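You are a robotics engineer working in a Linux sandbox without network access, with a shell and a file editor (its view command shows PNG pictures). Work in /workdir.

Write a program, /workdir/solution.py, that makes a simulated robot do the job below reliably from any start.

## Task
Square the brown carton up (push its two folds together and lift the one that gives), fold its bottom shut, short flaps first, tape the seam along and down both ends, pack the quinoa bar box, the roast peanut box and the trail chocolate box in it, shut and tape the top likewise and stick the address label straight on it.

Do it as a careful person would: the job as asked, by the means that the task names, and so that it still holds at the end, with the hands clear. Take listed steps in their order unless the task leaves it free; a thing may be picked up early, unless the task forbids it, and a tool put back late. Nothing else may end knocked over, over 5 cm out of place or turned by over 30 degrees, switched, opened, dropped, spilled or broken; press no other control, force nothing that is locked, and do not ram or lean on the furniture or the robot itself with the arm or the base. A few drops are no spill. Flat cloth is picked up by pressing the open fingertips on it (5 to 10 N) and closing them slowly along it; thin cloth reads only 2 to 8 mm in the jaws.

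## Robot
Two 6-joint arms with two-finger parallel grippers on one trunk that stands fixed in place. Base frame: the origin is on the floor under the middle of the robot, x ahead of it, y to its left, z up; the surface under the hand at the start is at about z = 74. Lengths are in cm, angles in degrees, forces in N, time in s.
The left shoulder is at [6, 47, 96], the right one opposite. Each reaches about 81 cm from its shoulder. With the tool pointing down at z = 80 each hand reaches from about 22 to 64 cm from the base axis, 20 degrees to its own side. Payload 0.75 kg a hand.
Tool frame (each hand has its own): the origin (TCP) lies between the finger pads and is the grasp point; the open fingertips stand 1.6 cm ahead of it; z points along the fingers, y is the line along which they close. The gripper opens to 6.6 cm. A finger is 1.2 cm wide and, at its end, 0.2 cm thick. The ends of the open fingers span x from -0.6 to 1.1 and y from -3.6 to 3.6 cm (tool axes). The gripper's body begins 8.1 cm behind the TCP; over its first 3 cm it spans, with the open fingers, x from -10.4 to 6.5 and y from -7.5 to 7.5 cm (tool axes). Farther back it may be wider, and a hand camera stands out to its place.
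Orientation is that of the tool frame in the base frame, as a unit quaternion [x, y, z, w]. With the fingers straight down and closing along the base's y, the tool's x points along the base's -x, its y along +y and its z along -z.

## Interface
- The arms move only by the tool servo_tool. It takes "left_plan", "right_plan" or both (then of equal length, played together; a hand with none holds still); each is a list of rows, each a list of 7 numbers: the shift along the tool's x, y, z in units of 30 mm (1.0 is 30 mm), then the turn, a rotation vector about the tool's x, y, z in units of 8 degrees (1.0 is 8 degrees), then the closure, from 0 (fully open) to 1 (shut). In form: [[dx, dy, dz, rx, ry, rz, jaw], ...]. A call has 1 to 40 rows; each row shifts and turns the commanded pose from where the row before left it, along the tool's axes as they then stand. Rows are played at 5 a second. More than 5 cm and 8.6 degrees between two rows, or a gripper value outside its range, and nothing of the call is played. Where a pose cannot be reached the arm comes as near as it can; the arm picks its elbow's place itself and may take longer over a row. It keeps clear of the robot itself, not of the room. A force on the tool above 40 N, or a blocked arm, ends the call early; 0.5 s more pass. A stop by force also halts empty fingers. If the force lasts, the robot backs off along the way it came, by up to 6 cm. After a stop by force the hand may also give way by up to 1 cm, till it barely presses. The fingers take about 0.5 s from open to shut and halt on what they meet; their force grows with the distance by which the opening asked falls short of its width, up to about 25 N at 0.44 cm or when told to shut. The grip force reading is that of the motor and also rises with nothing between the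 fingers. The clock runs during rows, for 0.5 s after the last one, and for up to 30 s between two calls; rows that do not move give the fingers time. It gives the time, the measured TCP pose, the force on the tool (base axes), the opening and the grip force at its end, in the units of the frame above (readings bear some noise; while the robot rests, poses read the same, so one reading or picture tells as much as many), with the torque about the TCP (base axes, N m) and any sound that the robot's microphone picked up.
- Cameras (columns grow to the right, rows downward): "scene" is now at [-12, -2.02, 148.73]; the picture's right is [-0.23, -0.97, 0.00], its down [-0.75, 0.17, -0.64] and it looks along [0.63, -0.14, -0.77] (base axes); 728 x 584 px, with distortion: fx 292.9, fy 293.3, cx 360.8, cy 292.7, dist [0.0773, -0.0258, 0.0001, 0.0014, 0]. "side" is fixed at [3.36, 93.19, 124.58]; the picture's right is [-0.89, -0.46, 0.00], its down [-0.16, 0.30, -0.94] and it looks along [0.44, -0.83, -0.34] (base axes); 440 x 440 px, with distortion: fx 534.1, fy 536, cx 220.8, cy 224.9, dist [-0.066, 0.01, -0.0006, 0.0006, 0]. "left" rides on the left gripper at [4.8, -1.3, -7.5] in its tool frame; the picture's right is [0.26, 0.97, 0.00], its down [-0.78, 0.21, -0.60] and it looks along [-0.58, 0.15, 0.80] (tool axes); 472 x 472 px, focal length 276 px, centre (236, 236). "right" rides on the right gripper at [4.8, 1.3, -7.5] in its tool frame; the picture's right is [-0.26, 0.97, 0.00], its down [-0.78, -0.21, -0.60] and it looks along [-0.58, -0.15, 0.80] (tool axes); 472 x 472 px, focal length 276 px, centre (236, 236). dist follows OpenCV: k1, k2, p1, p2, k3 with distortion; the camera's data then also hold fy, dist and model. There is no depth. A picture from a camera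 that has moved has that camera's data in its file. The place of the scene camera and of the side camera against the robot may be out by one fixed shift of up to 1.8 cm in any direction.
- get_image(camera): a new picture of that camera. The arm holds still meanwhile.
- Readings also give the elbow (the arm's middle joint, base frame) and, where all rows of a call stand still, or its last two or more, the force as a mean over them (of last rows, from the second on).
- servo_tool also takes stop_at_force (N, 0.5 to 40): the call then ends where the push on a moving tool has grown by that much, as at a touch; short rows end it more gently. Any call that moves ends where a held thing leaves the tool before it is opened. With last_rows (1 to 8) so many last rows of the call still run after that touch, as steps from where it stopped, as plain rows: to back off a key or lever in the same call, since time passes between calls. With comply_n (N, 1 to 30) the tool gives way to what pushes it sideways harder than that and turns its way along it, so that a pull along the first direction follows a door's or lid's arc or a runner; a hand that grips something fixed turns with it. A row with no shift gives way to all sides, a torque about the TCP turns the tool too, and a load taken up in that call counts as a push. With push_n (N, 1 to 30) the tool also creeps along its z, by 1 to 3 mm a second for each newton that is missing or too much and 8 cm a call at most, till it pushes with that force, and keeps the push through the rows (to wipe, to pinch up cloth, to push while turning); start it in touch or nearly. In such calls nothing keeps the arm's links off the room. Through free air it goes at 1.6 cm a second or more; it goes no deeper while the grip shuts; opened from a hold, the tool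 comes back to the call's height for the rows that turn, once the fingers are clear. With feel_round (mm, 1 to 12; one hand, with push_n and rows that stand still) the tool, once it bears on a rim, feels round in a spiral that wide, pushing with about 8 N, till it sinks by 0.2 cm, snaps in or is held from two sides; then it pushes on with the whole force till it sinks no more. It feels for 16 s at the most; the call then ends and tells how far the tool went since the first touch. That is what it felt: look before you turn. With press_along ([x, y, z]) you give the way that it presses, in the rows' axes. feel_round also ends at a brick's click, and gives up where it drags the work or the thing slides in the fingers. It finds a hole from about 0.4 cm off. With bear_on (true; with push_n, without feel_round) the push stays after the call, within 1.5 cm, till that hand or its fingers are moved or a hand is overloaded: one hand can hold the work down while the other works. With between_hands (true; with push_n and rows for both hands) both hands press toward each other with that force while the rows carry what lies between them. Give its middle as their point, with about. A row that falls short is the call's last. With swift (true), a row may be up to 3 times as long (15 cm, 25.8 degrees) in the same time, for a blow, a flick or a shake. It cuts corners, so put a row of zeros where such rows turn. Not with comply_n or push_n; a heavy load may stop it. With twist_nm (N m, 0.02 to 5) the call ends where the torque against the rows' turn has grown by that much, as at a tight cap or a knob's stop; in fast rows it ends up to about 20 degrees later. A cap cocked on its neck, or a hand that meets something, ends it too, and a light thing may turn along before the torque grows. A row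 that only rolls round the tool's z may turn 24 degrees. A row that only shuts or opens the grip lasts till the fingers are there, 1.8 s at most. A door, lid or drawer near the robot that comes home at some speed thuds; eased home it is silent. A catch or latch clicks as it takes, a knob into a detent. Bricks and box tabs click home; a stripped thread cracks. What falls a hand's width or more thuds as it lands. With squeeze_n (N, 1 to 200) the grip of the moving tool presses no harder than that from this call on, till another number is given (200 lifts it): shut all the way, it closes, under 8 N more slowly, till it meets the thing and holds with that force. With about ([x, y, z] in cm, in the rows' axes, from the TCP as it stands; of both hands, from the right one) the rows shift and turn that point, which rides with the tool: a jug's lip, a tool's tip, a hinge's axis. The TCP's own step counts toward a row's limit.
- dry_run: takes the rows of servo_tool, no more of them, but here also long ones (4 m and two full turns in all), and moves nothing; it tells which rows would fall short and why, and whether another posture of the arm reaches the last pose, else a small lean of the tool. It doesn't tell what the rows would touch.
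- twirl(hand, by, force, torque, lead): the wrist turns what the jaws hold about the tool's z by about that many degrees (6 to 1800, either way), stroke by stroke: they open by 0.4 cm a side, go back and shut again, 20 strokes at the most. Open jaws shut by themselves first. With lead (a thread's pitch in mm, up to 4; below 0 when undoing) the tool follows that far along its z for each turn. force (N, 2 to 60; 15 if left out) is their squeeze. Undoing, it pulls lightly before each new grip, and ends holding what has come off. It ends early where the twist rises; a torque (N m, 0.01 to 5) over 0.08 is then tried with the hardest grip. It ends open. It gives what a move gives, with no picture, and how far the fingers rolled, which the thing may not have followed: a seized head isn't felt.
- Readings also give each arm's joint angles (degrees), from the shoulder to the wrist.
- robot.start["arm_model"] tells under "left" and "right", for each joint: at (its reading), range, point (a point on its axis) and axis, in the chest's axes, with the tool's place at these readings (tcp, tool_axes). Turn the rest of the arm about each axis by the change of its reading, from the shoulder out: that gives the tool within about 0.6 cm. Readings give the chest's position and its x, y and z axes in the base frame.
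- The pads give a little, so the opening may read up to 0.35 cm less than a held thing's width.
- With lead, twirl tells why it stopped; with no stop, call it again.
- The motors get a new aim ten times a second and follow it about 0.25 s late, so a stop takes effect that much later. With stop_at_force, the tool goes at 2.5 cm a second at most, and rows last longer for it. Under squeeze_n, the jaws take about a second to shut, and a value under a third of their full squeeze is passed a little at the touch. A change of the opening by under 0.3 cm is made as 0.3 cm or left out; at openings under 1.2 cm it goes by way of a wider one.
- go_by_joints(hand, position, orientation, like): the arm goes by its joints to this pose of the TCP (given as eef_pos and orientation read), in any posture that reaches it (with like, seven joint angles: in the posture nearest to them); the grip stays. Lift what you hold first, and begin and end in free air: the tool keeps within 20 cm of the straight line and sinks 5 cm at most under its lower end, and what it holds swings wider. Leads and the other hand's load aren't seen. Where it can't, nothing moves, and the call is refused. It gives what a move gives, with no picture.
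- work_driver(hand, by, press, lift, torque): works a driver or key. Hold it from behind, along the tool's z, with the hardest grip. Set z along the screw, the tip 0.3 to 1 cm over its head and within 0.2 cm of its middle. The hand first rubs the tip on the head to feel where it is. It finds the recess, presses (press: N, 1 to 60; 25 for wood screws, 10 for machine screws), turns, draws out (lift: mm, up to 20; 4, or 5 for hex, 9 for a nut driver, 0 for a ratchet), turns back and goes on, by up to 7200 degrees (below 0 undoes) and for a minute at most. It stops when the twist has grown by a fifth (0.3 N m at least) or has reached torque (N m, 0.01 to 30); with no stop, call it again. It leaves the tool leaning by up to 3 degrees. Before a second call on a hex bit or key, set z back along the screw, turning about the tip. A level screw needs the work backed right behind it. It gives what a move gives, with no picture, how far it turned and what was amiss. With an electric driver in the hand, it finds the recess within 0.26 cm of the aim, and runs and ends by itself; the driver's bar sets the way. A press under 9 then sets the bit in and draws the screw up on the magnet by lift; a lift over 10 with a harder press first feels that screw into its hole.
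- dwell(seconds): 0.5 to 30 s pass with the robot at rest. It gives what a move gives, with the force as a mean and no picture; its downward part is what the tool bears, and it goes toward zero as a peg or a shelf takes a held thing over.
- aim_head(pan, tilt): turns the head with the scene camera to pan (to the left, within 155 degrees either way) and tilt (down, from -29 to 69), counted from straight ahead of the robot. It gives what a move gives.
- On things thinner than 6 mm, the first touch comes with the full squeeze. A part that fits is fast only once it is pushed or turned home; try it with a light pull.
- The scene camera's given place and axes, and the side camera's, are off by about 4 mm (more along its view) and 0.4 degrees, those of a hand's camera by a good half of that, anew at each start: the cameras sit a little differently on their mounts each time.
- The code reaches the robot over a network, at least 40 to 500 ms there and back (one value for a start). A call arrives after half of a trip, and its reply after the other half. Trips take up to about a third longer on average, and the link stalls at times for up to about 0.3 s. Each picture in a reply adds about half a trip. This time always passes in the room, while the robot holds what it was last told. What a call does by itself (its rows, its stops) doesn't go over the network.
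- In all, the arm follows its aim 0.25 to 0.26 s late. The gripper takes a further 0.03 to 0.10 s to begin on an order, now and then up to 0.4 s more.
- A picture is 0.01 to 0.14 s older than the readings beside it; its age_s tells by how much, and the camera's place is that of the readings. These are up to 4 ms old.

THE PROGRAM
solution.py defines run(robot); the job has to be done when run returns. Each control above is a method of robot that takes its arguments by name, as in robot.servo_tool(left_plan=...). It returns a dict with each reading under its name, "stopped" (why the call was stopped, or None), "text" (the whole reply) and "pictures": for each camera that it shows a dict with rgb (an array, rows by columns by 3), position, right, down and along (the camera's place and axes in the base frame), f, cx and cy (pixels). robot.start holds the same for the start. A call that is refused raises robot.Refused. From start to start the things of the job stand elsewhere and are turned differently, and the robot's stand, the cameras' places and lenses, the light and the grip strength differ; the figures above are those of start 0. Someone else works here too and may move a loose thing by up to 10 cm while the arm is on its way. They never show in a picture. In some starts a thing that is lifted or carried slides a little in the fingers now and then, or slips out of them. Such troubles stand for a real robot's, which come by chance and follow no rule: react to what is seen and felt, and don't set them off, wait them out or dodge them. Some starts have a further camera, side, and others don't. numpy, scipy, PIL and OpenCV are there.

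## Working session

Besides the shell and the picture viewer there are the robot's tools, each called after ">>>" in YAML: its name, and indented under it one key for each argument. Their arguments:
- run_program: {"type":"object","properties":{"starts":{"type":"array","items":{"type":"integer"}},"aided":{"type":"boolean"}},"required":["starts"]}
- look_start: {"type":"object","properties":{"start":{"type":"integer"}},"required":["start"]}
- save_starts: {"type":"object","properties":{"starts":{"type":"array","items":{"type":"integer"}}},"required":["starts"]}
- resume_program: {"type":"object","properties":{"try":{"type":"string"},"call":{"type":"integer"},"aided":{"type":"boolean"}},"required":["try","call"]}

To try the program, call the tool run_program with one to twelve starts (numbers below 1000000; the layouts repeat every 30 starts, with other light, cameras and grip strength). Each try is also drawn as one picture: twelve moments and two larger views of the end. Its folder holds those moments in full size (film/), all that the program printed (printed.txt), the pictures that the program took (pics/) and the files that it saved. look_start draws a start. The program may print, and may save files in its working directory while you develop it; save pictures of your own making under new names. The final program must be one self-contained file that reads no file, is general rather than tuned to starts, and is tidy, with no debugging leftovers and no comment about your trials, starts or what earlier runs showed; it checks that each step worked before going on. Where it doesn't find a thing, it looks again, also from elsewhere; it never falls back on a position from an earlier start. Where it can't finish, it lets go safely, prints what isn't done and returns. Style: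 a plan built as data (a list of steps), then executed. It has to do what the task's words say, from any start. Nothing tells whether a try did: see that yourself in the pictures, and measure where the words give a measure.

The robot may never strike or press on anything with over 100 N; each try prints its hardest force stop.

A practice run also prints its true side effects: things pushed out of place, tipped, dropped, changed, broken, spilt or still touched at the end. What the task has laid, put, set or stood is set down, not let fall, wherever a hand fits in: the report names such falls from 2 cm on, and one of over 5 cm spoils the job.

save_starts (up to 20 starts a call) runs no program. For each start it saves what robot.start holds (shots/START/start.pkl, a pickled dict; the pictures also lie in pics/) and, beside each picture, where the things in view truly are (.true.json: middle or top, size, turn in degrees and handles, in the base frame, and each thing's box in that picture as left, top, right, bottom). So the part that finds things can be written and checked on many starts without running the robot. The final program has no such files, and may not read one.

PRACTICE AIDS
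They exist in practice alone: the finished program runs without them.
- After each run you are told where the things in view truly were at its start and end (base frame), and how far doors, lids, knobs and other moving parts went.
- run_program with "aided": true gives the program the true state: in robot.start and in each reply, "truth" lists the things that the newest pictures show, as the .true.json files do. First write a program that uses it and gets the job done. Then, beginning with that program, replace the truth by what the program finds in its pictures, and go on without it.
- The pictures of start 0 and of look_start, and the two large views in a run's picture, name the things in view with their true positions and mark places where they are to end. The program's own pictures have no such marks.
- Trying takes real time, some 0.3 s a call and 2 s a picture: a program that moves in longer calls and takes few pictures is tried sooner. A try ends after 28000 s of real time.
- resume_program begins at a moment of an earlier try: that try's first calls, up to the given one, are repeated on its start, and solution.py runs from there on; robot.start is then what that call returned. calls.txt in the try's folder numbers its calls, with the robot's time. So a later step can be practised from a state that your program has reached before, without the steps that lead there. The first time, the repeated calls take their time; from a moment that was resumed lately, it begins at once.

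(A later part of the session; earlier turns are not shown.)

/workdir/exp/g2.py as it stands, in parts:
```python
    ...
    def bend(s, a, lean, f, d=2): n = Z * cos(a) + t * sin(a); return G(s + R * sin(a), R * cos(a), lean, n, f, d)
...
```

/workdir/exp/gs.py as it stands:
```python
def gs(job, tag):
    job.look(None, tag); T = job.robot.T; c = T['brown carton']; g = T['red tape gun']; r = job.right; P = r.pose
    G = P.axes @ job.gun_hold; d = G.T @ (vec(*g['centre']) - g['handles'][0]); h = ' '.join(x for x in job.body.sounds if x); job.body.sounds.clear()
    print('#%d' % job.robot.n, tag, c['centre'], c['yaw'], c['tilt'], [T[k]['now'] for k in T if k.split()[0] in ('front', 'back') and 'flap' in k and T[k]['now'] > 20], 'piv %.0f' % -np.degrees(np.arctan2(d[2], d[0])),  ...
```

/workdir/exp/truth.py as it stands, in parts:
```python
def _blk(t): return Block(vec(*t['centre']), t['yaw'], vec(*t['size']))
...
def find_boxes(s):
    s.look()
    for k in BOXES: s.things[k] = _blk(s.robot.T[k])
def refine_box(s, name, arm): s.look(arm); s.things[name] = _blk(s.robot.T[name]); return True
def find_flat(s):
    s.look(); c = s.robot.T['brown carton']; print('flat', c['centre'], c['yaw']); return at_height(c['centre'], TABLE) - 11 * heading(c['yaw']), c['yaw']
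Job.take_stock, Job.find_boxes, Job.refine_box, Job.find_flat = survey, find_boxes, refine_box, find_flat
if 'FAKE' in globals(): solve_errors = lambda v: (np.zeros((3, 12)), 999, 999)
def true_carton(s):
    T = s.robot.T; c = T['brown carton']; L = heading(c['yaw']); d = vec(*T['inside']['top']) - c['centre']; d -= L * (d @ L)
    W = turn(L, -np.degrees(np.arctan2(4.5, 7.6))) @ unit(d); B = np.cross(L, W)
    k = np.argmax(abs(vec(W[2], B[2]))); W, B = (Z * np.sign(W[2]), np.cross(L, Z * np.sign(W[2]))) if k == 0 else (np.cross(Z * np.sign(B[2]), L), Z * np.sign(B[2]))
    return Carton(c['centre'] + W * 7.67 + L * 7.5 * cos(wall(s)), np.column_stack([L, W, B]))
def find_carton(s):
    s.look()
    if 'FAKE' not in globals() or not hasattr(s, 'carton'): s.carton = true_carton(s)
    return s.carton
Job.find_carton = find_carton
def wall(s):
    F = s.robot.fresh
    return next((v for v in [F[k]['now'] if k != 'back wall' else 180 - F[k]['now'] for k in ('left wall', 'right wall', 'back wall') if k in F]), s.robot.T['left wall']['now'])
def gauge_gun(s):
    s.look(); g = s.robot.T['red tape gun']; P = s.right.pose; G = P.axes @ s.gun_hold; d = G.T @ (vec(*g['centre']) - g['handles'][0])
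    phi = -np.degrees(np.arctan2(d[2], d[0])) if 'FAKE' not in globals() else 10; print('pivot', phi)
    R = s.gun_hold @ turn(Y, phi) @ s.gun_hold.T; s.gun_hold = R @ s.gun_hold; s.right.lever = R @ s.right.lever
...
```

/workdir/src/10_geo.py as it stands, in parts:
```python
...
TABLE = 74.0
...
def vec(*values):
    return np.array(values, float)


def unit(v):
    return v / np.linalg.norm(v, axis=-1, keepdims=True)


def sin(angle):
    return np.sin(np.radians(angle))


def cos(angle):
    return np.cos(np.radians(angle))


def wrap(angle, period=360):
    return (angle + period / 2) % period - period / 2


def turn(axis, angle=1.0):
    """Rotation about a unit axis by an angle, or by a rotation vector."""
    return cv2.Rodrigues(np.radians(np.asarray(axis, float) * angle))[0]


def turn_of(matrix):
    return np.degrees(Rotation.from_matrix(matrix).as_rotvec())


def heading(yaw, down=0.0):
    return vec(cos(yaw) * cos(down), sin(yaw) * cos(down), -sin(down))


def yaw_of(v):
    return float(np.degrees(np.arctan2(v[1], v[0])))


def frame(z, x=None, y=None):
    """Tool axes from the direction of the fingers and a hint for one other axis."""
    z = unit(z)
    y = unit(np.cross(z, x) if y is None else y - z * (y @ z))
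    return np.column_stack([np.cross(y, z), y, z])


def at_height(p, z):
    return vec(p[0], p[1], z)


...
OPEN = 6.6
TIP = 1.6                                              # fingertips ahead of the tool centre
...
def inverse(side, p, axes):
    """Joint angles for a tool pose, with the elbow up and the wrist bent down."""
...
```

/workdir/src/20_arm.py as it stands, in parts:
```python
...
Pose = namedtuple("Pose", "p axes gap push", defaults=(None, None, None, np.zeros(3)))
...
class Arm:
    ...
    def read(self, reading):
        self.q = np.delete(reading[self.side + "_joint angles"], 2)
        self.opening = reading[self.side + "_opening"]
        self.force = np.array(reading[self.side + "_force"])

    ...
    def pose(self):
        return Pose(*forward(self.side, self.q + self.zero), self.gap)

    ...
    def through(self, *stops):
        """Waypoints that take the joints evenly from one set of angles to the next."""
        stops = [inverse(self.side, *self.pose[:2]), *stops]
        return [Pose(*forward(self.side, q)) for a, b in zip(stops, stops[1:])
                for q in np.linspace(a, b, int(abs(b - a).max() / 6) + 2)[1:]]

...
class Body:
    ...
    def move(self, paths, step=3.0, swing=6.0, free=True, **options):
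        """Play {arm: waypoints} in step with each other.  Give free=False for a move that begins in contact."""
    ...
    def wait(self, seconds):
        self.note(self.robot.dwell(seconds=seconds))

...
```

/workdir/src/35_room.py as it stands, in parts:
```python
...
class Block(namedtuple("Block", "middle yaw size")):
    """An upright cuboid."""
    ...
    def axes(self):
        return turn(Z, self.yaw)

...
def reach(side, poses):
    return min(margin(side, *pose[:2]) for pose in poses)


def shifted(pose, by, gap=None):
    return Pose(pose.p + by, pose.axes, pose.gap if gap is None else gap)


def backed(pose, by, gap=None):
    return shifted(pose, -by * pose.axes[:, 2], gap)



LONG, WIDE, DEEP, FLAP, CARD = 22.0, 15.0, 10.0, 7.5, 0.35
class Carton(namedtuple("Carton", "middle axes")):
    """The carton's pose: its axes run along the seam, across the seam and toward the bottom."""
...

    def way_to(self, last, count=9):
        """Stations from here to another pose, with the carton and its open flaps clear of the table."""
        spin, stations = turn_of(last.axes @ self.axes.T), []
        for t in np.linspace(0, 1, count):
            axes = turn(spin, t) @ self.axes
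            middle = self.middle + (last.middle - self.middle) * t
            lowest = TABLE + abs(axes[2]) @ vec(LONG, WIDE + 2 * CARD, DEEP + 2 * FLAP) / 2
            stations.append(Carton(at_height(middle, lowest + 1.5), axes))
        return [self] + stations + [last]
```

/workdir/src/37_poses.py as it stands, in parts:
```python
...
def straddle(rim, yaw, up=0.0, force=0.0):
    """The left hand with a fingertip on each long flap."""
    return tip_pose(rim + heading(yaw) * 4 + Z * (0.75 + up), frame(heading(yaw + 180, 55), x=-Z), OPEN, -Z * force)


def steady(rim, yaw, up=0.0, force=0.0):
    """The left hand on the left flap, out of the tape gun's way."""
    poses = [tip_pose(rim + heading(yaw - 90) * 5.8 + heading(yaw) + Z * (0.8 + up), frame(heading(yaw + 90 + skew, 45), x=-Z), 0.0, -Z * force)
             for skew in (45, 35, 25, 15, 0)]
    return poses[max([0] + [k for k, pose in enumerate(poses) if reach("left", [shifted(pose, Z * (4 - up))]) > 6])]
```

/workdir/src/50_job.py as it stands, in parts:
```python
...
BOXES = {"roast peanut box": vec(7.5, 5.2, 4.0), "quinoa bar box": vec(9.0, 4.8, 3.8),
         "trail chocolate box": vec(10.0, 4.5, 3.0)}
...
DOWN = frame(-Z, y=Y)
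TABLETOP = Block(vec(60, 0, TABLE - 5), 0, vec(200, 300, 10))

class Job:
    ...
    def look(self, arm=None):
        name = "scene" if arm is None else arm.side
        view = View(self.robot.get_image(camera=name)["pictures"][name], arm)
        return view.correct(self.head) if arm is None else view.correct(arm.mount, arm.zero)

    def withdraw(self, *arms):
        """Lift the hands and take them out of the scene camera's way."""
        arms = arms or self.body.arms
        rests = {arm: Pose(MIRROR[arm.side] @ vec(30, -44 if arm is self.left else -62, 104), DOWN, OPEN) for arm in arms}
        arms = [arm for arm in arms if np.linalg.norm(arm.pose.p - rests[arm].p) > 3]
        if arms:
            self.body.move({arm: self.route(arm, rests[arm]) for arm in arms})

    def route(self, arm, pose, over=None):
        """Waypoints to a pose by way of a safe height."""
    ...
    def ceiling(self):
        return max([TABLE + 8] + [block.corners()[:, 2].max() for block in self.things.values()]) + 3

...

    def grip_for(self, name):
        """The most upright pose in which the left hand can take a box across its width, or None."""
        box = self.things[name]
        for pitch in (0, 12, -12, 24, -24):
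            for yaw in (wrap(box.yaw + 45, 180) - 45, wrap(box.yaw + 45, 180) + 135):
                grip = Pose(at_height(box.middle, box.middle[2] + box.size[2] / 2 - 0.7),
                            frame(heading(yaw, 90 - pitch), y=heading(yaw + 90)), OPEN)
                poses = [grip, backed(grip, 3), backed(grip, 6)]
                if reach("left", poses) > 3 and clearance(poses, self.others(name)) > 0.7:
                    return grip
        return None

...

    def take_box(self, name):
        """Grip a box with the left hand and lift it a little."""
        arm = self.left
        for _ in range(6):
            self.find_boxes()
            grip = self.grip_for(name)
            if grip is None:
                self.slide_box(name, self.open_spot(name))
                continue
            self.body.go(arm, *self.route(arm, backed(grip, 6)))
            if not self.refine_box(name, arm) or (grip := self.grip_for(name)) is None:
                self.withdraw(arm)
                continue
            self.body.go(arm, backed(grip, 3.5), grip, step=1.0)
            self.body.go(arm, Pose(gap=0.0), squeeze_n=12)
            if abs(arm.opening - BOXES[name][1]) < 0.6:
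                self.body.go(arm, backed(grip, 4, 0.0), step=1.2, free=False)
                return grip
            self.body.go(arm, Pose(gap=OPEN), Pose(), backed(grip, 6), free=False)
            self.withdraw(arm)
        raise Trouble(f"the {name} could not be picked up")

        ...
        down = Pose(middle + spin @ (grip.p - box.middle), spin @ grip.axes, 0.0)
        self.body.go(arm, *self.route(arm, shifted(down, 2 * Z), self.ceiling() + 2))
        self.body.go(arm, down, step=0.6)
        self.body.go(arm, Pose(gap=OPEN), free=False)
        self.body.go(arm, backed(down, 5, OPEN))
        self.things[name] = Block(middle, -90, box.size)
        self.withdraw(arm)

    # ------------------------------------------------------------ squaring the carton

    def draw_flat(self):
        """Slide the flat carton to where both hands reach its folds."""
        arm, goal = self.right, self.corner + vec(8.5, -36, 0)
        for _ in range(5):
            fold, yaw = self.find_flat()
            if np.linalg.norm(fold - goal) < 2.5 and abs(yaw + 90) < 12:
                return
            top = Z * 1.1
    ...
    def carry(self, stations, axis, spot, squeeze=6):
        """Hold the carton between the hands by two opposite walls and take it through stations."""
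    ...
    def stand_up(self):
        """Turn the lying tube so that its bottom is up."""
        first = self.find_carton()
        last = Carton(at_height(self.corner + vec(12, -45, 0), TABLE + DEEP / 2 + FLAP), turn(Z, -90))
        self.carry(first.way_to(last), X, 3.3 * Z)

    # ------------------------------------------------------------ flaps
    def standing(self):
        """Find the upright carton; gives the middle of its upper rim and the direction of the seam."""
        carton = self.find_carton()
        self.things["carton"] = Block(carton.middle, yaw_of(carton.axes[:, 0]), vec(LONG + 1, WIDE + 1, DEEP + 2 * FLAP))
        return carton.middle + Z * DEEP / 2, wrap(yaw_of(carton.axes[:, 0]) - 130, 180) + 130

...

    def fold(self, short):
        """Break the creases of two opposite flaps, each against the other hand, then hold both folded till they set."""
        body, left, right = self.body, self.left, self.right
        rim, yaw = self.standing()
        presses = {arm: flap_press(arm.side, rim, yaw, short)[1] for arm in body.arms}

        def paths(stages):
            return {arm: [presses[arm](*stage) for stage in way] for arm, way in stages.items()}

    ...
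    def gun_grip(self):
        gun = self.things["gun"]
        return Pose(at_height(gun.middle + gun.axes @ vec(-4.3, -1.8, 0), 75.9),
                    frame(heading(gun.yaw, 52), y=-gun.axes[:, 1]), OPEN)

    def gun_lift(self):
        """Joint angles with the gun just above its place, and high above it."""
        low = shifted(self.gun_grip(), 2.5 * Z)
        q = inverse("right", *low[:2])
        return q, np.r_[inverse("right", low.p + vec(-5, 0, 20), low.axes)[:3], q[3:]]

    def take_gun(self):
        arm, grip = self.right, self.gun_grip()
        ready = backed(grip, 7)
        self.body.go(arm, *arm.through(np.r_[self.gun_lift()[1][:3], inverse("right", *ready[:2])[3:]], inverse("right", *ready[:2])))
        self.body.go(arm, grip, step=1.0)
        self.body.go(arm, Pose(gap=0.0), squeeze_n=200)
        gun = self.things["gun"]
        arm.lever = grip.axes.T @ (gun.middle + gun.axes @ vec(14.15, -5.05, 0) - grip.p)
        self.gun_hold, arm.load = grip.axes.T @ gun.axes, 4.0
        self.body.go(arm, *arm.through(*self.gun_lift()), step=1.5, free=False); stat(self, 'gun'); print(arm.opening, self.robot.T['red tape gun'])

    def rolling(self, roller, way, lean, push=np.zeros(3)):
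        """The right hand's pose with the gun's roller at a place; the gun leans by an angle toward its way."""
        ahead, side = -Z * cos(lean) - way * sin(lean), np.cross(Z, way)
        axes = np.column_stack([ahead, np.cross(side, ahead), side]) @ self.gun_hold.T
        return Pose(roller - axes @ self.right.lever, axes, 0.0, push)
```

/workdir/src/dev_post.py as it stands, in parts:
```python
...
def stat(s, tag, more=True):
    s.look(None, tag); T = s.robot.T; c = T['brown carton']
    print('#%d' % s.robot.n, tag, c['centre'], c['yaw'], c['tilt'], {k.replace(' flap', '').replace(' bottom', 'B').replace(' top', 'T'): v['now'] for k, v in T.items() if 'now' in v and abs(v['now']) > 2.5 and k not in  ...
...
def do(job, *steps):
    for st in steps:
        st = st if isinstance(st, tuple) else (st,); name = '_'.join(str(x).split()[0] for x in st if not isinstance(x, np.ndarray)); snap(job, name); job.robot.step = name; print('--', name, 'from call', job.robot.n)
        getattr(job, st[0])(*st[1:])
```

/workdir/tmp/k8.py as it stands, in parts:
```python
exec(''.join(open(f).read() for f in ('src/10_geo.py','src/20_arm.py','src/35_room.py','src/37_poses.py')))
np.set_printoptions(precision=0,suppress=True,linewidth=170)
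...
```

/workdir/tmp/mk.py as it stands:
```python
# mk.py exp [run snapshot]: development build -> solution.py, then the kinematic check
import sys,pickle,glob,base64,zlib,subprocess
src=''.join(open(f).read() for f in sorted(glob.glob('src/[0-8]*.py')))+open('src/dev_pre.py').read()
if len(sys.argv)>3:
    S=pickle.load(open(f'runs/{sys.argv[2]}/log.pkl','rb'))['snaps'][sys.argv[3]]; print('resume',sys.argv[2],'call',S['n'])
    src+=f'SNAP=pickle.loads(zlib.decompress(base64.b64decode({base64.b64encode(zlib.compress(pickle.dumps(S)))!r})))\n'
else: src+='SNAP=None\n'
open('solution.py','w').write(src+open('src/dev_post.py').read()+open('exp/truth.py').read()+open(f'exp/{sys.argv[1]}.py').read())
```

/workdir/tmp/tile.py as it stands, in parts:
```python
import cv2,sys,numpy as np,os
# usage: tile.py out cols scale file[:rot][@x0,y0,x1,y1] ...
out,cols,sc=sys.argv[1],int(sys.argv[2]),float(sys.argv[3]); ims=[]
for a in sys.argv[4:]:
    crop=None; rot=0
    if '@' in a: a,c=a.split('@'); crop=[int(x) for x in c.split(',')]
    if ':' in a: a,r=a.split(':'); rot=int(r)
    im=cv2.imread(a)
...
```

View /workdir/tmp/a.png

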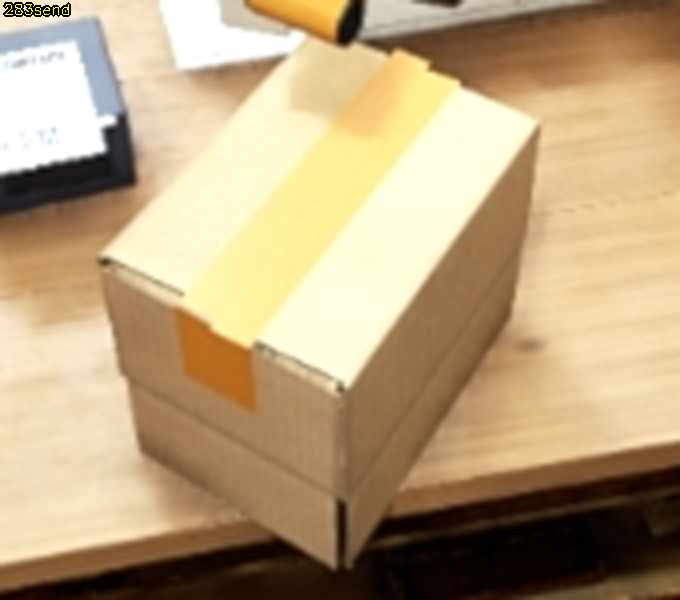

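View /workdir/tmp/b.png

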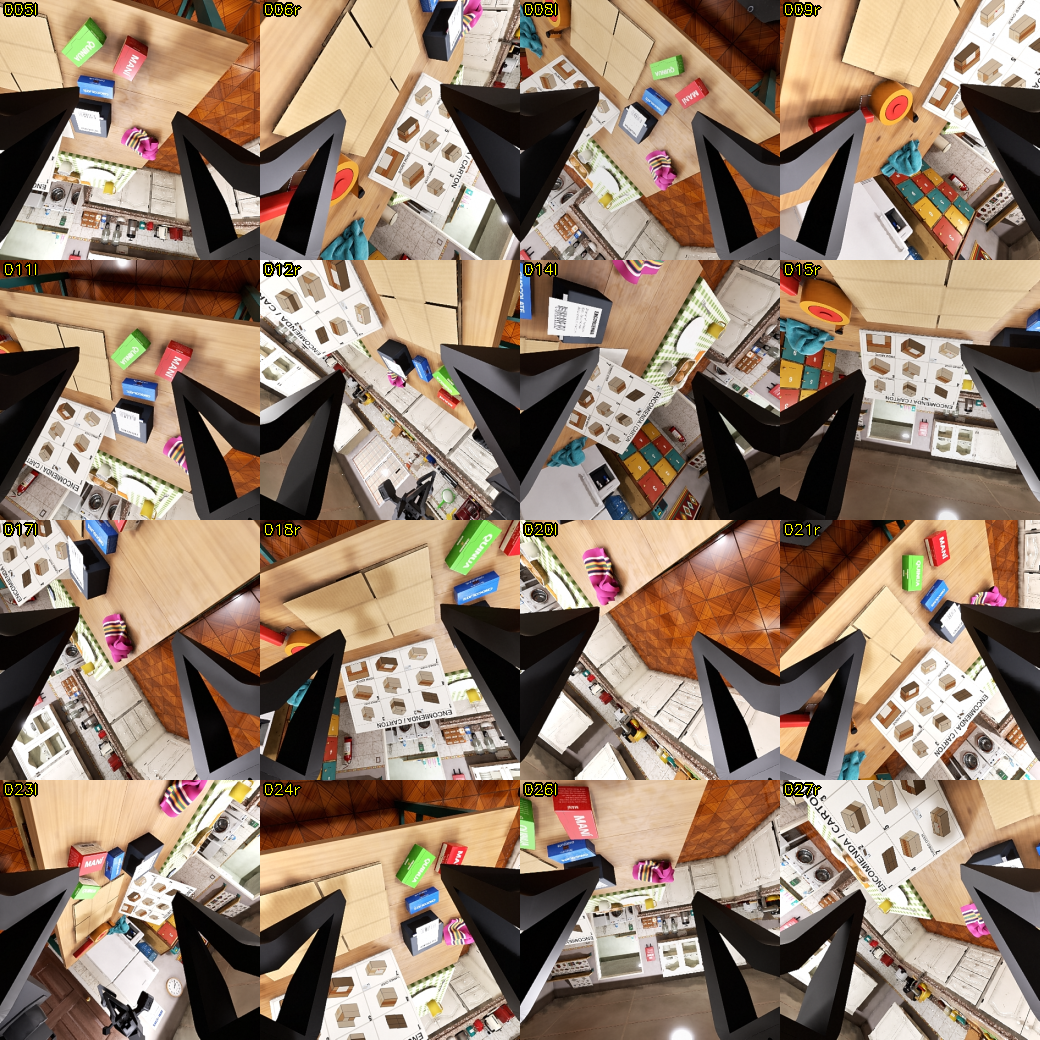

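```bash
cd /workdir && python3 - <<'E'
p='src/50_job.py'; s=open(p).read()
s=s.replace("self.gun_hold, arm.load = grip.axes.T @ gun.axes, 4.0","self.gun_hold, arm.load = grip.axes.T @ gun.axes, 3.0")
s=s.replace("; stat(self, 'gun'); print(arm.opening, self.robot.T['red tape gun'])","")
s=s.rstrip('\n')+'''

    def tape(self):
        """Roll up the far wall, along the seam and down the near wall, then cut; the left hand holds the carton down."""
        body, left, right = self.body, self.left, self.right
        rim, yaw = self.standing()
        way, top, end = heading(yaw), rim + 0.3 * Z, LONG / 2 + CARD

        def roll(along, up, lean, facing=0, force=0.0, drag=0.0):
            normal, onward = Z * cos(facing) + way * sin(facing), way * cos(facing) - Z * sin(facing)
            return self.rolling(top + way * along + Z * up + normal * ROLLER, way, lean, onward * drag - normal * force)

        def go(*path, step=0.5):
            body.go(right, *path, step=step, swing=4, free=False)

        body.go(left, *self.route(left, straddle(rim, yaw, 6), rim[2] + 7))
        body.go(left, straddle(rim, yaw, 3.5, 4), straddle(rim, yaw, 0, 10), straddle(rim, yaw, 0, 24), step=0.7)
        far = next((lean for lean in (-25, -12) if reach("right", [roll(-end - 2.5, up, lean, -90) for up in (3, -5)]) > 4), 0)
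        body.go(right, *right.through(inverse("right", *roll(-end - 2.5, 3, far, -90)[:2])))
        self.gauge_gun()
        body.go(right, roll(-end - 2, -5, far, -90), step=1.5)
        go(roll(-end, -5, far, -90), roll(-end, -5, far, -90, 5))
        miss = 0.3 - (right.goal.p + right.goal.axes @ right.lever - right.pose.p - right.pose.axes @ right.lever) @ way - 0.6
        print('miss', miss); gs(self, 'wall')
        go(*[roll(-end, up, far, -90, 14) for up in (-5, -3.6, -4.8, -2.5, -0.6)], roll(-end, -0.6, far, -90)); gs(self, 'up')
        go(roll(-end - 0.3, 1.8, far / 2, -90), roll(-end + 0.8, 0.5, 0), roll(-end + 0.8, 0, 0), roll(-end + 0.8, 0, 0, 0, 12)); gs(self, 'corner')
        go(roll(-3, 0, 8, 0, 12, 3)); gs(self, 'top')
        body.go(left, straddle(rim, yaw), straddle(rim, yaw, 3), steady(rim, yaw, 3), steady(rim, yaw), steady(rim, yaw, 0, 22), step=1.0, free=False)
        go(roll(4, 0, 20, 0, 12, 3), roll(9, 0, 36, 0, 12, 2), roll(end - 0.5, 0, 42, 0, 11, 1)); gs(self, 'edge')
        go(roll(end, 0, 50, 30, 8), roll(end, 0, 57, 60, 8), roll(end, 0, 62, 90, 10)); gs(self, 'round')
        go(*[roll(end, up, 62, 90, 14) for up in (-0.6, -2.5, -4.8, -3.6)]); gs(self, 'down')
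        go(roll(end, -3.6, 48, 90, 10), roll(end + 0.4, -3.6, 34, 90, 9), roll(end + 0.4, -3.6, 40, 90)); gs(self, 'cut')
        go(roll(end + 3, -3.6, 36, 90), roll(end + 3, 6, 25, 90), roll(0, 8, 10), step=1.5)
        body.go(left, steady(rim, yaw), steady(rim, yaw, 4), free=False)
        self.withdraw(left)
        body.go(right, *right.through(self.gun_lift()[1])); gs(self, 'taped')

    def put_gun(self):
        arm, grip = self.right, self.gun_grip()
        self.body.go(arm, *arm.through(*self.gun_lift()[::-1]), step=2)
        self.body.go(arm, grip._replace(gap=0.0), step=0.5, free=False)
        arm.lever, arm.load = Z * TIP, 0.0
        self.body.go(arm, grip._replace(gap=0.0), Pose(gap=OPEN), Pose(), backed(grip, 7), step=1.5, free=False)
        self.body.go(arm, *arm.through(np.r_[self.gun_lift()[1][:3], inverse("right", *backed(grip, 7)[:2])[3:]]))
        self.withdraw(arm); stat(self, 'gun'); print(self.robot.T['red tape gun'])
'''
s=s.replace("TABLETOP = Block","ROLLER = 1.2\nTABLETOP = Block")
open(p,'w').write(s)
E
cat exp/gs.py >> exp/truth.py
cat > exp/g4.py <<'E'
def dev(job):
    job.right.load = 3.0
    do(job, 'tape', 'put_gun')
E
python3 tmp/mk.py g4 046_start3 end && python3 tmp/fake.py
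```

```text
resume 046_start3 call 231
kinematics ok
```

>>> resume_program:
  try: "046_start3"
  call: 231
  aided: true

```text
start 3: the program ran to its end; ended at 594 s after 35 calls; force stops 0; side effects: none; picture: runs/050_start3/film.png
truly, at the start (base frame, cm): brown carton middle [51.4, -16.3, 74.2], turned -88.0 degrees; quinoa bar box middle [41.2, 2.2, 75.9], turned -38.0 degrees; brown carton inside top [46.9, -16.4, 81.8], turned -88.0 degrees; roast peanut box middle [41.7, 12.8, 76.0], turned -13.0 degrees; trail chocolate box middle [53.0, 5.4, 75.5], turned -83.0 degrees; address label middle [62.7, 4.5, 81.5], turned -84.0 degrees; brown carton back wall middle [51.9, -31.2, 75.1], turned to 178.0 degrees (shut 90.0, open 0.0); brown carton back bottom flap middle [43.0, -31.5, 75.1], turned to 0.0 degrees (shut 90.0, open 0.0); brown carton right bottom flap middle [43.5, -35.0, 74.4], turned to -0.0 degrees (shut 90.0, open 0.0); brown carton back top flap middle [60.7, -31.0, 75.1], turned to 0.0 degrees (shut 90.0, open 0.0); red tape gun middle [51.3, -49.6, 76.9], turned 15.0 degrees; brown carton front bottom flap middle [42.5, -16.5, 74.2], turned to 0.0 degrees (shut 90.0, open 0.0); brown carton left wall middle [51.3, -12.8, 74.8], turned to 2.0 degrees (shut 90.0, open 0.0); brown carton left bottom flap middle [42.8, -13.0, 74.8], turned to 0.0 degrees (shut 90.0, open 0.0); brown carton front top flap middle [60.3, -16.0, 74.2], turned to 0.0 degrees (shut 90.0, open 0.0); brown carton left top flap middle [59.8, -12.5, 74.8], turned to 0.0 degrees (shut 90.0, open 0.0)
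truly, at the end (base frame, cm): brown carton middle [36.2, -17.5, 86.6], turned -42.0 degrees; quinoa bar box middle [46.2, 27.0, 75.9], turned -90.0 degrees; brown carton inside top [41.3, -11.8, 91.1], turned -42.0 degrees; roast peanut box middle [36.9, 26.8, 76.0], turned -90.0 degrees; trail chocolate box middle [56.0, 27.2, 75.5], turned -90.0 degrees; address label middle [62.7, 4.5, 81.5], turned -84.0 degrees; red tape gun middle [51.6, -48.5, 76.9], turned 16.0 degrees
truly, parts that move: brown carton back wall turns from 90 (shut) to 0 (open) degrees: 178 at the start, 92.4 to 178 on the way, 92.5 at the end; brown carton back bottom flap turns from 90 (shut) to 0 (open) degrees: 0 at the start, 0 to 90.4 on the way, 90.3 at the end; brown carton right bottom flap turns from 90 (shut) to 0 (open) degrees: -0 at the start, -0 to 90.2 on the way, 90.2 at the end; brown carton back top flap turns from 90 (shut) to 0 (open) degrees: 0 at the start, 0 to 3.7 on the way, 1.9 at the end; brown carton front bottom flap turns from 90 (shut) to 0 (open) degrees: 0 at the start, 0 to 90.3 on the way, 90.3 at the end; brown carton left wall turns from 90 (shut) to 0 (open) degrees: 2 at the start, 2 to 87.6 on the way, 87.5 at the end; brown carton left bottom flap turns from 90 (shut) to 0 (open) degrees: 0 at the start, 0 to 90.5 on the way, 90.2 at the end; brown carton front top flap turns from 90 (shut) to 0 (open) degrees: 0 at the start, -0.6 to 2.1 on the way, -0.6 at the end
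-- tape from call 231
pivot 10.172765694600626
miss -0.5334906335510567
#239 wall [36.0, -17.7, 86.6] -42.0 90 [90.3, 90.3] piv -0 lag [-0.1  0.2  0.6] [10. -3. -3.] L [-0.1  0.2 -0. ] 
#241 up [36.0, -17.7, 86.6] -42.0 90 [90.3, 90.3] piv -0 lag [-0.3  0.3  0.3] [ 5.  0. -5.] L [-0.   0.2 -0. ] rip
#243 corner [36.0, -17.7, 86.6] -42.0 90 [90.4, 90.3] piv -0 lag [-0.3 -0.   0.1] [ 3.  0. 12.] L [-0.1  0.2  0. ] rip
#245 top [36.0, -17.7, 86.6] -42.0 90 [90.4, 90.3] piv -0 lag [ 0.6 -0.7  0.1] [4. 2. 7.] L [-0.1  0.2  0. ] rip, rip
#249 edge [36.1, -17.5, 86.6] -42.0 90 [90.4, 90.3] piv 0 lag [ 0.2 -0.   0.5] [ 0. -6.  1.] L [-0.   0.3 -0.2] rip rip, rip, rip, rip rip
#251 round [36.1, -17.5, 86.6] -42.0 90 [90.3, 90.3] piv 0 lag [-3.   2.1 -1.1] [ 1. -7. -2.] L [-0.   0.3 -0.2] 
#253 down [36.1, -17.5, 86.6] -42.0 90 [90.3, 90.3] piv -0 lag [-5.   3.5 -3. ] [1. 1. 1.] L [-0.   0.3 -0.2] rip
#255 cut [36.3, -17.3, 86.6] -42.0 90 [90.4, 90.3] piv -1 lag [-2.6  1.  -3.5] [ 1. -4.  8.] L [-0.   0.3 -0.2] rip, rip, rip
#260 taped [36.2, -17.5, 86.6] -42.0 90 [90.3, 90.3] piv -0 lag [-0.2 -0.3 -0.4] [ 4. -3. -4.] L [-0.  -0.  -0.2] rip, snap
-- put_gun from call 260
#266 gun [36.2, -17.5, 86.6] -42.0 90 {'backB': 90.3, 'rightB': 90.2, 'frontB': 90.3, 'left wall': 87.5, 'leftB': 90.2} L tip[ 30.   44.  102.6] lag[-0.  -0.  -0.2] F[ 4. -0.  2.] R tip[ 29.9 -62.1 102.1] lag[0.1 0.1 0.3] F[-0. -1.  2.]
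{'name': 'red tape gun', 'centre': [51.6, -48.5, 76.9], 'size': [30.7, 12.5, 5.8], 'yaw': 16.0, 'tilt': 0, 'foot_top_z': [74.0, 79.8], 'handles': [[43.1, -52.7, 76.9]]}
end at call 266
```

```bash
cd /workdir && python3 - <<'E'
p='src/50_job.py'; s=open(p).read()
s=s.replace("""        go(roll(end, 0, 50, 30, 8), roll(end, 0, 57, 60, 8), roll(end, 0, 62, 90, 10)); gs(self, 'round')
        go(*[roll(end, up, 62, 90, 14) for up in (-0.6, -2.5, -4.8, -3.6)]); gs(self, 'down')
""","""        go(roll(end - 0.5, 0, 44, 0, 4), roll(end + 1.2, 0, 50), roll(end + 0.8, 0.2, 56, 90), roll(end + 0.5, -1, 62, 90), roll(end, -1, 62, 90)); gs(self, 'round')
        go(*[roll(end, up, 62, 90, 14) for up in (-1, -0.6, -2.5, -4.8, -3.6)]); gs(self, 'down')
""")
s=s.replace("""        miss = 0.3 - (right.goal.p + right.goal.axes @ right.lever - right.pose.p - right.pose.axes @ right.lever) @ way - 0.6
        print('miss', miss); gs(self, 'wall')
        go(*[roll(-end, up, far, -90, 14) for up in (-5, -3.6, -4.8, -2.5, -0.6)], roll(-end, -0.6, far, -90)); gs(self, 'up')
""","""        for up in (-5, -4, -3, -2, -1, -0.4): go(roll(-end, up, far, -90, 14)); print(up, body.sounds[-1], right.lag)
        go(roll(-end, -0.6, far, -90)); gs(self, 'up')
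""")
open(p,'w').write(s)
E
cat > exp/g4.py <<'E'
def dev(job):
    job.right.load = 3.0
    do(job, 'tape', 'put_gun')
    rim, yaw = job.standing(); t = heading(yaw)
    job.body.go(job.right, *job.route(job.right, Pose(rim - t * 19 + Z * 4, frame(heading(yaw, 75), x=-t), OPEN))); job.look(job.right, 'far'); job.withdraw()
E
python3 tmp/mk.py g4 046_start3 end && python3 tmp/fake.py
```

```text
resume 046_start3 call 231
kinematics ok
```

>>> resume_program:
  try: "046_start3"
  call: 231
  aided: true

```text
start 3: the program ran to its end; ended at 612 s after 44 calls; force stops 0; side effects: none; picture: runs/051_start3/film.png
truly, at the start (base frame, cm): brown carton middle [51.4, -16.3, 74.2], turned -88.0 degrees; quinoa bar box middle [41.2, 2.2, 75.9], turned -38.0 degrees; brown carton inside top [46.9, -16.4, 81.8], turned -88.0 degrees; roast peanut box middle [41.7, 12.8, 76.0], turned -13.0 degrees; trail chocolate box middle [53.0, 5.4, 75.5], turned -83.0 degrees; address label middle [62.7, 4.5, 81.5], turned -84.0 degrees; brown carton back wall middle [51.9, -31.2, 75.1], turned to 178.0 degrees (shut 90.0, open 0.0); brown carton back bottom flap middle [43.0, -31.5, 75.1], turned to 0.0 degrees (shut 90.0, open 0.0); brown carton right bottom flap middle [43.5, -35.0, 74.4], turned to -0.0 degrees (shut 90.0, open 0.0); brown carton back top flap middle [60.7, -31.0, 75.1], turned to 0.0 degrees (shut 90.0, open 0.0); red tape gun middle [51.3, -49.6, 76.9], turned 15.0 degrees; brown carton front bottom flap middle [42.5, -16.5, 74.2], turned to 0.0 degrees (shut 90.0, open 0.0); brown carton left wall middle [51.3, -12.8, 74.8], turned to 2.0 degrees (shut 90.0, open 0.0); brown carton left bottom flap middle [42.8, -13.0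, 74.8], turned to 0.0 degrees (shut 90.0, open 0.0); brown carton front top flap middle [60.3, -16.0, 74.2], turned to 0.0 degrees (shut 90.0, open 0.0); brown carton left top flap middle [59.8, -12.5, 74.8], turned to 0.0 degrees (shut 90.0, open 0.0)
truly, at the end (base frame, cm): brown carton middle [36.1, -17.6, 86.6], turned -42.0 degrees; quinoa bar box middle [46.2, 27.0, 75.9], turned -90.0 degrees; brown carton inside top [41.2, -11.9, 91.1], turned -42.0 degrees; roast peanut box middle [36.9, 26.8, 76.0], turned -90.0 degrees; trail chocolate box middle [56.0, 27.2, 75.5], turned -90.0 degrees; address label middle [62.7, 4.5, 81.5], turned -84.0 degrees; red tape gun middle [51.6, -48.8, 76.9], turned 16.0 degrees
truly, parts that move: brown carton back wall turns from 90 (shut) to 0 (open) degrees: 178 at the start, 92.4 to 178 on the way, 92.6 at the end; brown carton back bottom flap turns from 90 (shut) to 0 (open) degrees: 0 at the start, 0 to 90.4 on the way, 90.3 at the end; brown carton right bottom flap turns from 90 (shut) to 0 (open) degrees: -0 at the start, -0 to 90.2 on the way, 90.1 at the end; brown carton back top flap turns from 90 (shut) to 0 (open) degrees: 0 at the start, 0 to 0.9 on the way, 0.8 at the end; brown carton front bottom flap turns from 90 (shut) to 0 (open) degrees: 0 at the start, 0 to 90.3 on the way, 90.3 at the end; brown carton left wall turns from 90 (shut) to 0 (open) degrees: 2 at the start, 2 to 87.6 on the way, 87.4 at the end; brown carton left bottom flap turns from 90 (shut) to 0 (open) degrees: 0 at the start, 0 to 90.4 on the way, 90.1 at the end; brown carton front top flap turns from 90 (shut) to 0 (open) degrees: 0 at the start, 0 to 2.2 on the way, 1.1 at the end
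-- tape from call 231
pivot 10.30567315605681
-5  [ 0.6 -1.4  1.1]
-4  [ 0.6 -1.6  0.9]
-3 rip [ 0.5 -1.6  0.9]
-2 rip [ 0.6 -1.7  1. ]
-1  [ 0.5 -1.8  1. ]
-0.4  [ 0.6 -1.7  1. ]
#246 up [36.0, -17.7, 86.6] -42.0 90 [90.3, 90.3] piv -0 lag [-0.2  0.   0.4] [ 3.  0. -5.] L [-0.1  0.1  0. ] rip rip
#248 corner [36.0, -17.6, 86.6] -42.0 90 [90.4, 90.3] piv -0 lag [-0.2 -0.2  0.1] [-0. -2. 10.] L [-0.1  0.1  0. ] rip
#250 top [36.0, -17.6, 86.6] -42.0 90 [90.4, 90.3] piv -0 lag [ 0.6 -0.8  0.1] [4. 2. 9.] L [-0.1  0.1  0. ] rip, rip
#254 edge [36.1, -17.6, 86.6] -42.0 90 [90.3, 90.3] piv 0 lag [ 0.2 -0.2  0.7] [ 1. -6. -0.] L [-0.   0.2 -0.2] rip rip, rip, rip, rip, rip rip
#256 round [36.1, -17.6, 86.6] -42.0 90 [90.3, 90.3] piv -0 lag [ 0.1 -0.5  0.3] [-1.  7. -4.] L [-0.   0.2 -0.2] 
#258 down [36.1, -17.6, 86.6] -42.0 90 [90.3, 90.3] piv -0 lag [-1.8  0.8  0.8] [-4.  5. -8.] L [-0.   0.2 -0.2] rip, rip
#260 cut [36.1, -17.6, 86.6] -42.0 90 [90.3, 90.3] piv -0 lag [ 0.2 -0.5 -0.1] [-1. -5. -5.] L [-0.   0.2 -0.2] snap
#265 taped [36.1, -17.6, 86.6] -42.0 90 [90.3, 90.3] piv -1 lag [-0.2 -0.2 -0.2] [ 5. -2. -4.] L [ 0.5  0.  -0.3] 
-- put_gun from call 265
#271 gun [36.1, -17.6, 86.6] -42.0 90 {'backB': 90.3, 'rightB': 90.1, 'frontB': 90.3, 'left wall': 87.4, 'leftB': 90.1} L tip[ 29.5  44.  102.7] lag[ 0.5  0.  -0.3] F[ 2. -1.  1.] R tip[ 30.  -62.  102.1] lag[-0.   0.   0.3] F[-0.  0.  1.]
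{'name': 'red tape gun', 'centre': [51.6, -48.8, 76.9], 'size': [30.7, 12.5, 5.8], 'yaw': 16.0, 'tilt': 0, 'foot_top_z': [74.0, 79.8], 'handles': [[43.1, -53.0, 76.9]]}
end at call 275
```

```bash
cd /workdir && R=runs/051_start3; ls $R | tr '\n' ' '; python3 tmp/tile.py tmp/b.png 1 3 $R/271sgun.png@270,240,440,397; python3 tmp/tile.py tmp/a.png 2 1 tmp/b.png $R/*rfar.png:180
```

```text
232s.png 236s.png 246sup.png 248scorner.png 250stop.png 254sedge.png 256sround.png 258sdown.png 260scut.png 265staped.png 271sgun.png 272s.png 274rfar.png calls.txt film film.png log.pkl pics printed.txt solution.py (471, 510, 3)
missing runs/051_start3/*rfar.png
(471, 1020, 3)[ WARN:0@0.011] global loadsave.cpp:275 findDecoder imread_('runs/051_start3/*rfar.png'): can't open/read file: check file path/integrity
```

View /workdir/tmp/a.png

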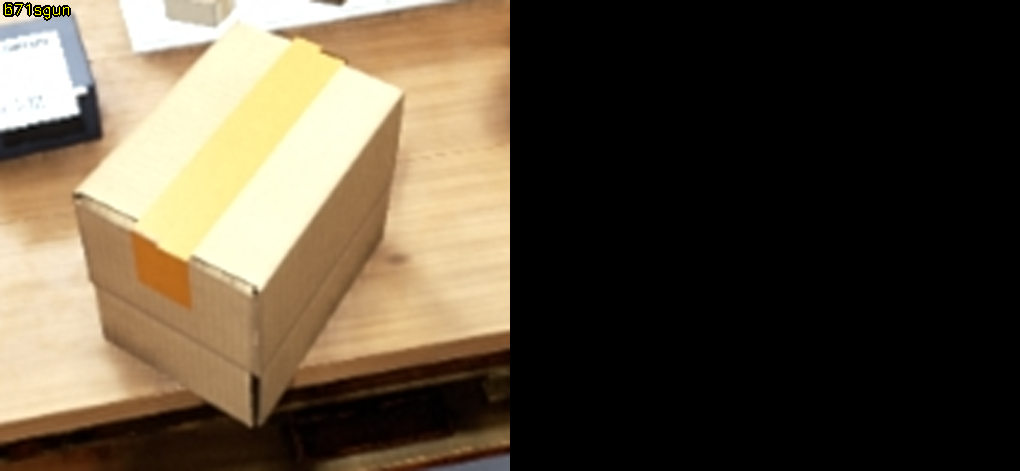

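View /workdir/runs/051_start3/274rfar.png

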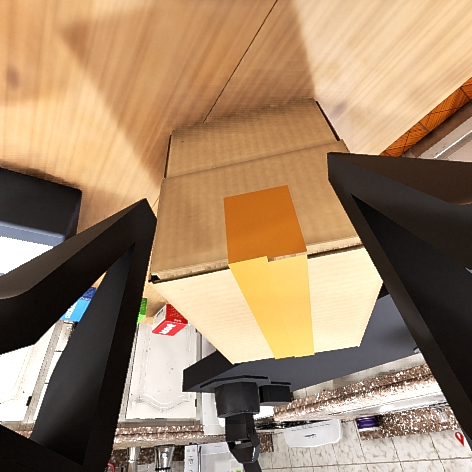

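```bash
cd /workdir && python3 - <<'E'
p='src/35_room.py'; s=open(p).read()
a=s.index("    def way_to(")
s=s[:a]+'''    def resting(self, place, bottom, lift=0.0):
        """This pose moved onto the table at a place; the bottom flaps stand out by a given length."""
        corners = Block(Z * (bottom - FLAP) / 2, 0, vec(LONG + 2 * CARD, WIDE + 2 * CARD, DEEP + FLAP + bottom)).corners()
        return Carton(at_height(place, TABLE + lift - (corners @ self.axes[2]).min()), self.axes)

    def way_to(self, place, axes, bottom, count=9):
        """Stations from here to another place and turn, clear of the table."""
        spin = turn_of(axes @ self.axes.T)
        way = [Carton(None, turn(spin, t) @ self.axes).resting(self.middle + (place - self.middle) * t, bottom, 1.5)
               for t in np.linspace(0, 1, count)]
        return [self, *way, way[-1].resting(place, bottom)]
'''
open(p,'w').write(s)
p='src/50_job.py'; s=open(p).read()
s=s.replace('''        first = self.find_carton()
        last = Carton(at_height(self.corner + vec(12, -45, 0), TABLE + DEEP / 2 + FLAP), turn(Z, -90))
        self.carry(first.way_to(last), X, 3.3 * Z)
''','''        self.carry(self.find_carton().way_to(self.corner + vec(12, -45, 0), turn(Z, -90), FLAP), X, 3.3 * Z)

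    def turn_over(self):
        """Roll the carton onto an end wall and from there onto its taped bottom."""
        first = self.find_carton()
        near = -np.sign(first.axes[0, 0])
        upright = turn(Z, -8) @ np.diag([-near, -near, 1.0])
        self.carry(first.way_to(vec(self.corner[0] + 8, -8, 0), turn(heading(82), 90) @ upright, CARD), Y, near * 6 * X - 1.5 * Z)
        stat(self, 'quarter')
        self.carry(self.find_carton().way_to(self.packing_spot(), turn(heading(82), 180) @ upright, CARD), Y, -3.8 * Z)
        stat(self, 'over')

    def packing_spot(self):
        return vec(self.corner[0] + 7.5, np.interp(self.corner[0], [27, 33], [-3, 1]), 0)
''')
s=s.replace('''    def grip_for(self, name):''','''    def grip_for(self, name, pitches=(0, 12, -12, 24, -24)):''').replace("for pitch in (0, 12, -12, 24, -24):","for pitch in pitches:")
s=s.replace("box.middle[2] + box.size[2] / 2 - 0.7)","box.middle[2] + box.size[2] / 2 - 0.3)")
s=s.replace("def take_box(self, name):","def take_box(self, name, *pitches):").replace("grip = self.grip_for(name)\n","grip = self.grip_for(name, *pitches)\n").replace("(grip := self.grip_for(name))","(grip := self.grip_for(name, *pitches))")
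s=s.replace('''    # ------------------------------------------------------------ squaring the carton
''','''    def pack(self, name, along, floor):
        """Set a box down crosswise in the carton, so far along the seam and so high above the table."""
        arm = self.left
        grip, box = self.take_box(name, (12,)), self.things[name]
        rim, yaw = self.standing()
        spin = turn(Z, wrap(yaw - 90 - yaw_of(grip.axes[:, 0])))
        middle = at_height(rim + heading(yaw) * along + heading(yaw - 90) * 0.3, TABLE + floor + box.size[2] / 2)
        down = Pose(middle + spin @ (grip.p - box.middle), spin @ grip.axes, 0.0)
        over = shifted(down, Z * (rim[2] + FLAP + 2 - middle[2] + box.size[2] / 2))
        body = self.body
        body.go(arm, *self.route(arm, over, self.ceiling() + 3)); stat(self, 'over')
        body.go(arm, shifted(down, 3 * Z), step=1.2)
        body.go(arm, shifted(down, 0.2 * Z), step=0.6, free=False); stat(self, 'down'); self.look(arm); print(self.robot.T[name])
        body.go(arm, Pose(gap=box.size[1] + 0.7), Pose(), free=False)
        body.go(arm, shifted(down, 3 * Z, arm.gap), shifted(over, -2 * Z, arm.gap), step=1.5, free=False)
        self.look(arm); print(self.robot.T[name])
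        del self.things[name]
        self.withdraw(arm); stat(self, 'packed', 0)

    # ------------------------------------------------------------ squaring the carton
''')
s=s.replace('''    def fold(self, short):''','''    def bend(self, start, stop, rest):
        """Pinch both long flaps at one angle, hold them at another and let go where they come to rest."""
        body, (rim, yaw) = self.body, self.standing()

        def pinch(arm, angle, gap=0.0):
            side = 1 if arm is self.left else -1
            out, along = heading(yaw - 90) * side, heading(yaw) * side * stagger
            up = Z * cos(angle) - out * sin(angle)
            return Pose(rim + out * (WIDE + CARD) / 2 + along * 5.5 + up * 5.3, frame(-up, x=-along), gap)

        rooms = {}
        for stagger in (1, -1):
            rooms[stagger] = min(reach(arm.side, [backed(pinch(arm, angle), far) for angle in (start, stop, rest) for far in (0, 5)]) for arm in body.arms)
        stagger = max(rooms, key=rooms.get); print(rooms)
        body.move({arm: self.route(arm, backed(pinch(arm, start, OPEN), 5)) for arm in body.arms})
        body.move({arm: [pinch(arm, start, OPEN)] for arm in body.arms}, step=1.2)
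        body.move({arm: [Pose(gap=0.0)] for arm in body.arms}, squeeze_n=200); print(self.left.opening, self.right.opening)
        body.move({arm: [pinch(arm, angle) for angle in np.linspace(start, stop, 9)] for arm in body.arms}, step=0.8, swing=3, free=False); stat(self, 'bent')
        body.wait(10)
        body.move({arm: [pinch(arm, angle) for angle in np.linspace(stop, rest, 4)] for arm in body.arms}, step=0.8, swing=3, free=False)
        body.move({arm: [Pose(gap=OPEN)] for arm in body.arms}, free=False)
        body.move({arm: [backed(pinch(arm, rest, OPEN), 5)] for arm in body.arms}, step=1.5)
        self.withdraw(); stat(self, 'rest', 0)

    def fold(self, short):''')
s=s.replace("""        for up in (-5, -4, -3, -2, -1, -0.4): go(roll(-end, up, far, -90, 14)); print(up, body.sounds[-1], right.lag)
        go(roll(-end, -0.6, far, -90)); gs(self, 'up')
""","""        go(*[roll(-end, up, far, -90, 14) for up in (-5, -0.4)], roll(-end, -0.6, far, -90), step=0.3); gs(self, 'up')
""")
open(p,'w').write(s)
p='exp/truth.py'; s=open(p).read()
s=s.replace("    for k in BOXES: s.things[k] = _blk(s.robot.T[k])","    for k in BOXES:\n        if 'FAKE' not in globals() or k not in s.things: s.things[k] = _blk(s.robot.T[k])")
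s=s.replace("s.look(arm); s.things[name] = _blk(s.robot.T[name]); return True","\n    s.look(arm)\n    if 'FAKE' not in globals(): s.things[name] = _blk(s.robot.T[name])\n    return True")
a=s.index("def true_carton"); b=s.index("def find_carton")
s=s[:a]+'''def true_carton(s):
    T = s.robot.T; c = T['brown carton']; exp = getattr(s, 'carton', None); ins = T['inside']; d = vec(*ins['top']) - c['centre']
    if exp is not None and abs(exp.axes[2, 0]) > 0.7:
        L = Z * np.sign(exp.axes[2, 0]); d = at_height(d, 0)
    else:
        L = heading(c['yaw']); L = L * (1 if exp is None else np.sign(L @ exp.axes[:, 0])); d -= L * (d @ L)
    if exp is not None and abs(exp.axes[2, 2]) > 0.7:
        B = Z * np.sign(exp.axes[2, 2]); W = np.cross(B, L)
    elif exp is not None and abs(exp.axes[2, 0]) > 0.7:
        W = turn(L, -np.degrees(np.arctan2(4.5, 7.6))) @ unit(d); print('W', W * 10, exp.axes[:, 1] * 10, c, ins); W = W if W @ exp.axes[:, 1] > 0.97 else exp.axes[:, 1]; B = np.cross(L, W)
    else:
        W = Z; B = np.cross(L, W)
    return Carton(c['centre'] + W * 7.67 + L * 7.5 * cos(wall(s)), np.column_stack([L, W, B]))
'''+s[b:]
open(p,'w').write(s)
E
cat > exp/g5.py <<'E'
def dev(job):
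    do(job, 'turn_over', ('bend', 0, -55, -33), ('pack', 'quinoa bar box', 2.0, 0.5), ('pack', 'trail chocolate box', -3.2, 0.7), ('pack', 'roast peanut box', 0.3, 4.3), ('bend', -33, 15, 2))
E
python3 tmp/mk.py g5 051_start3 end && python3 tmp/fake.py
```

```text
resume 051_start3 call 275
>> #302 Trouble('the right arm cannot reach that far') [('bend', 817), ('move', 234)]  L tip[46.6  7.5 88.1] lag[-0.  0.  0.] F[ 2. -1.  1.] R tip[33.5 -6.2 88. ] lag[0. 0. 0.] F[ 3. -2.  1.]
end at call 302
```

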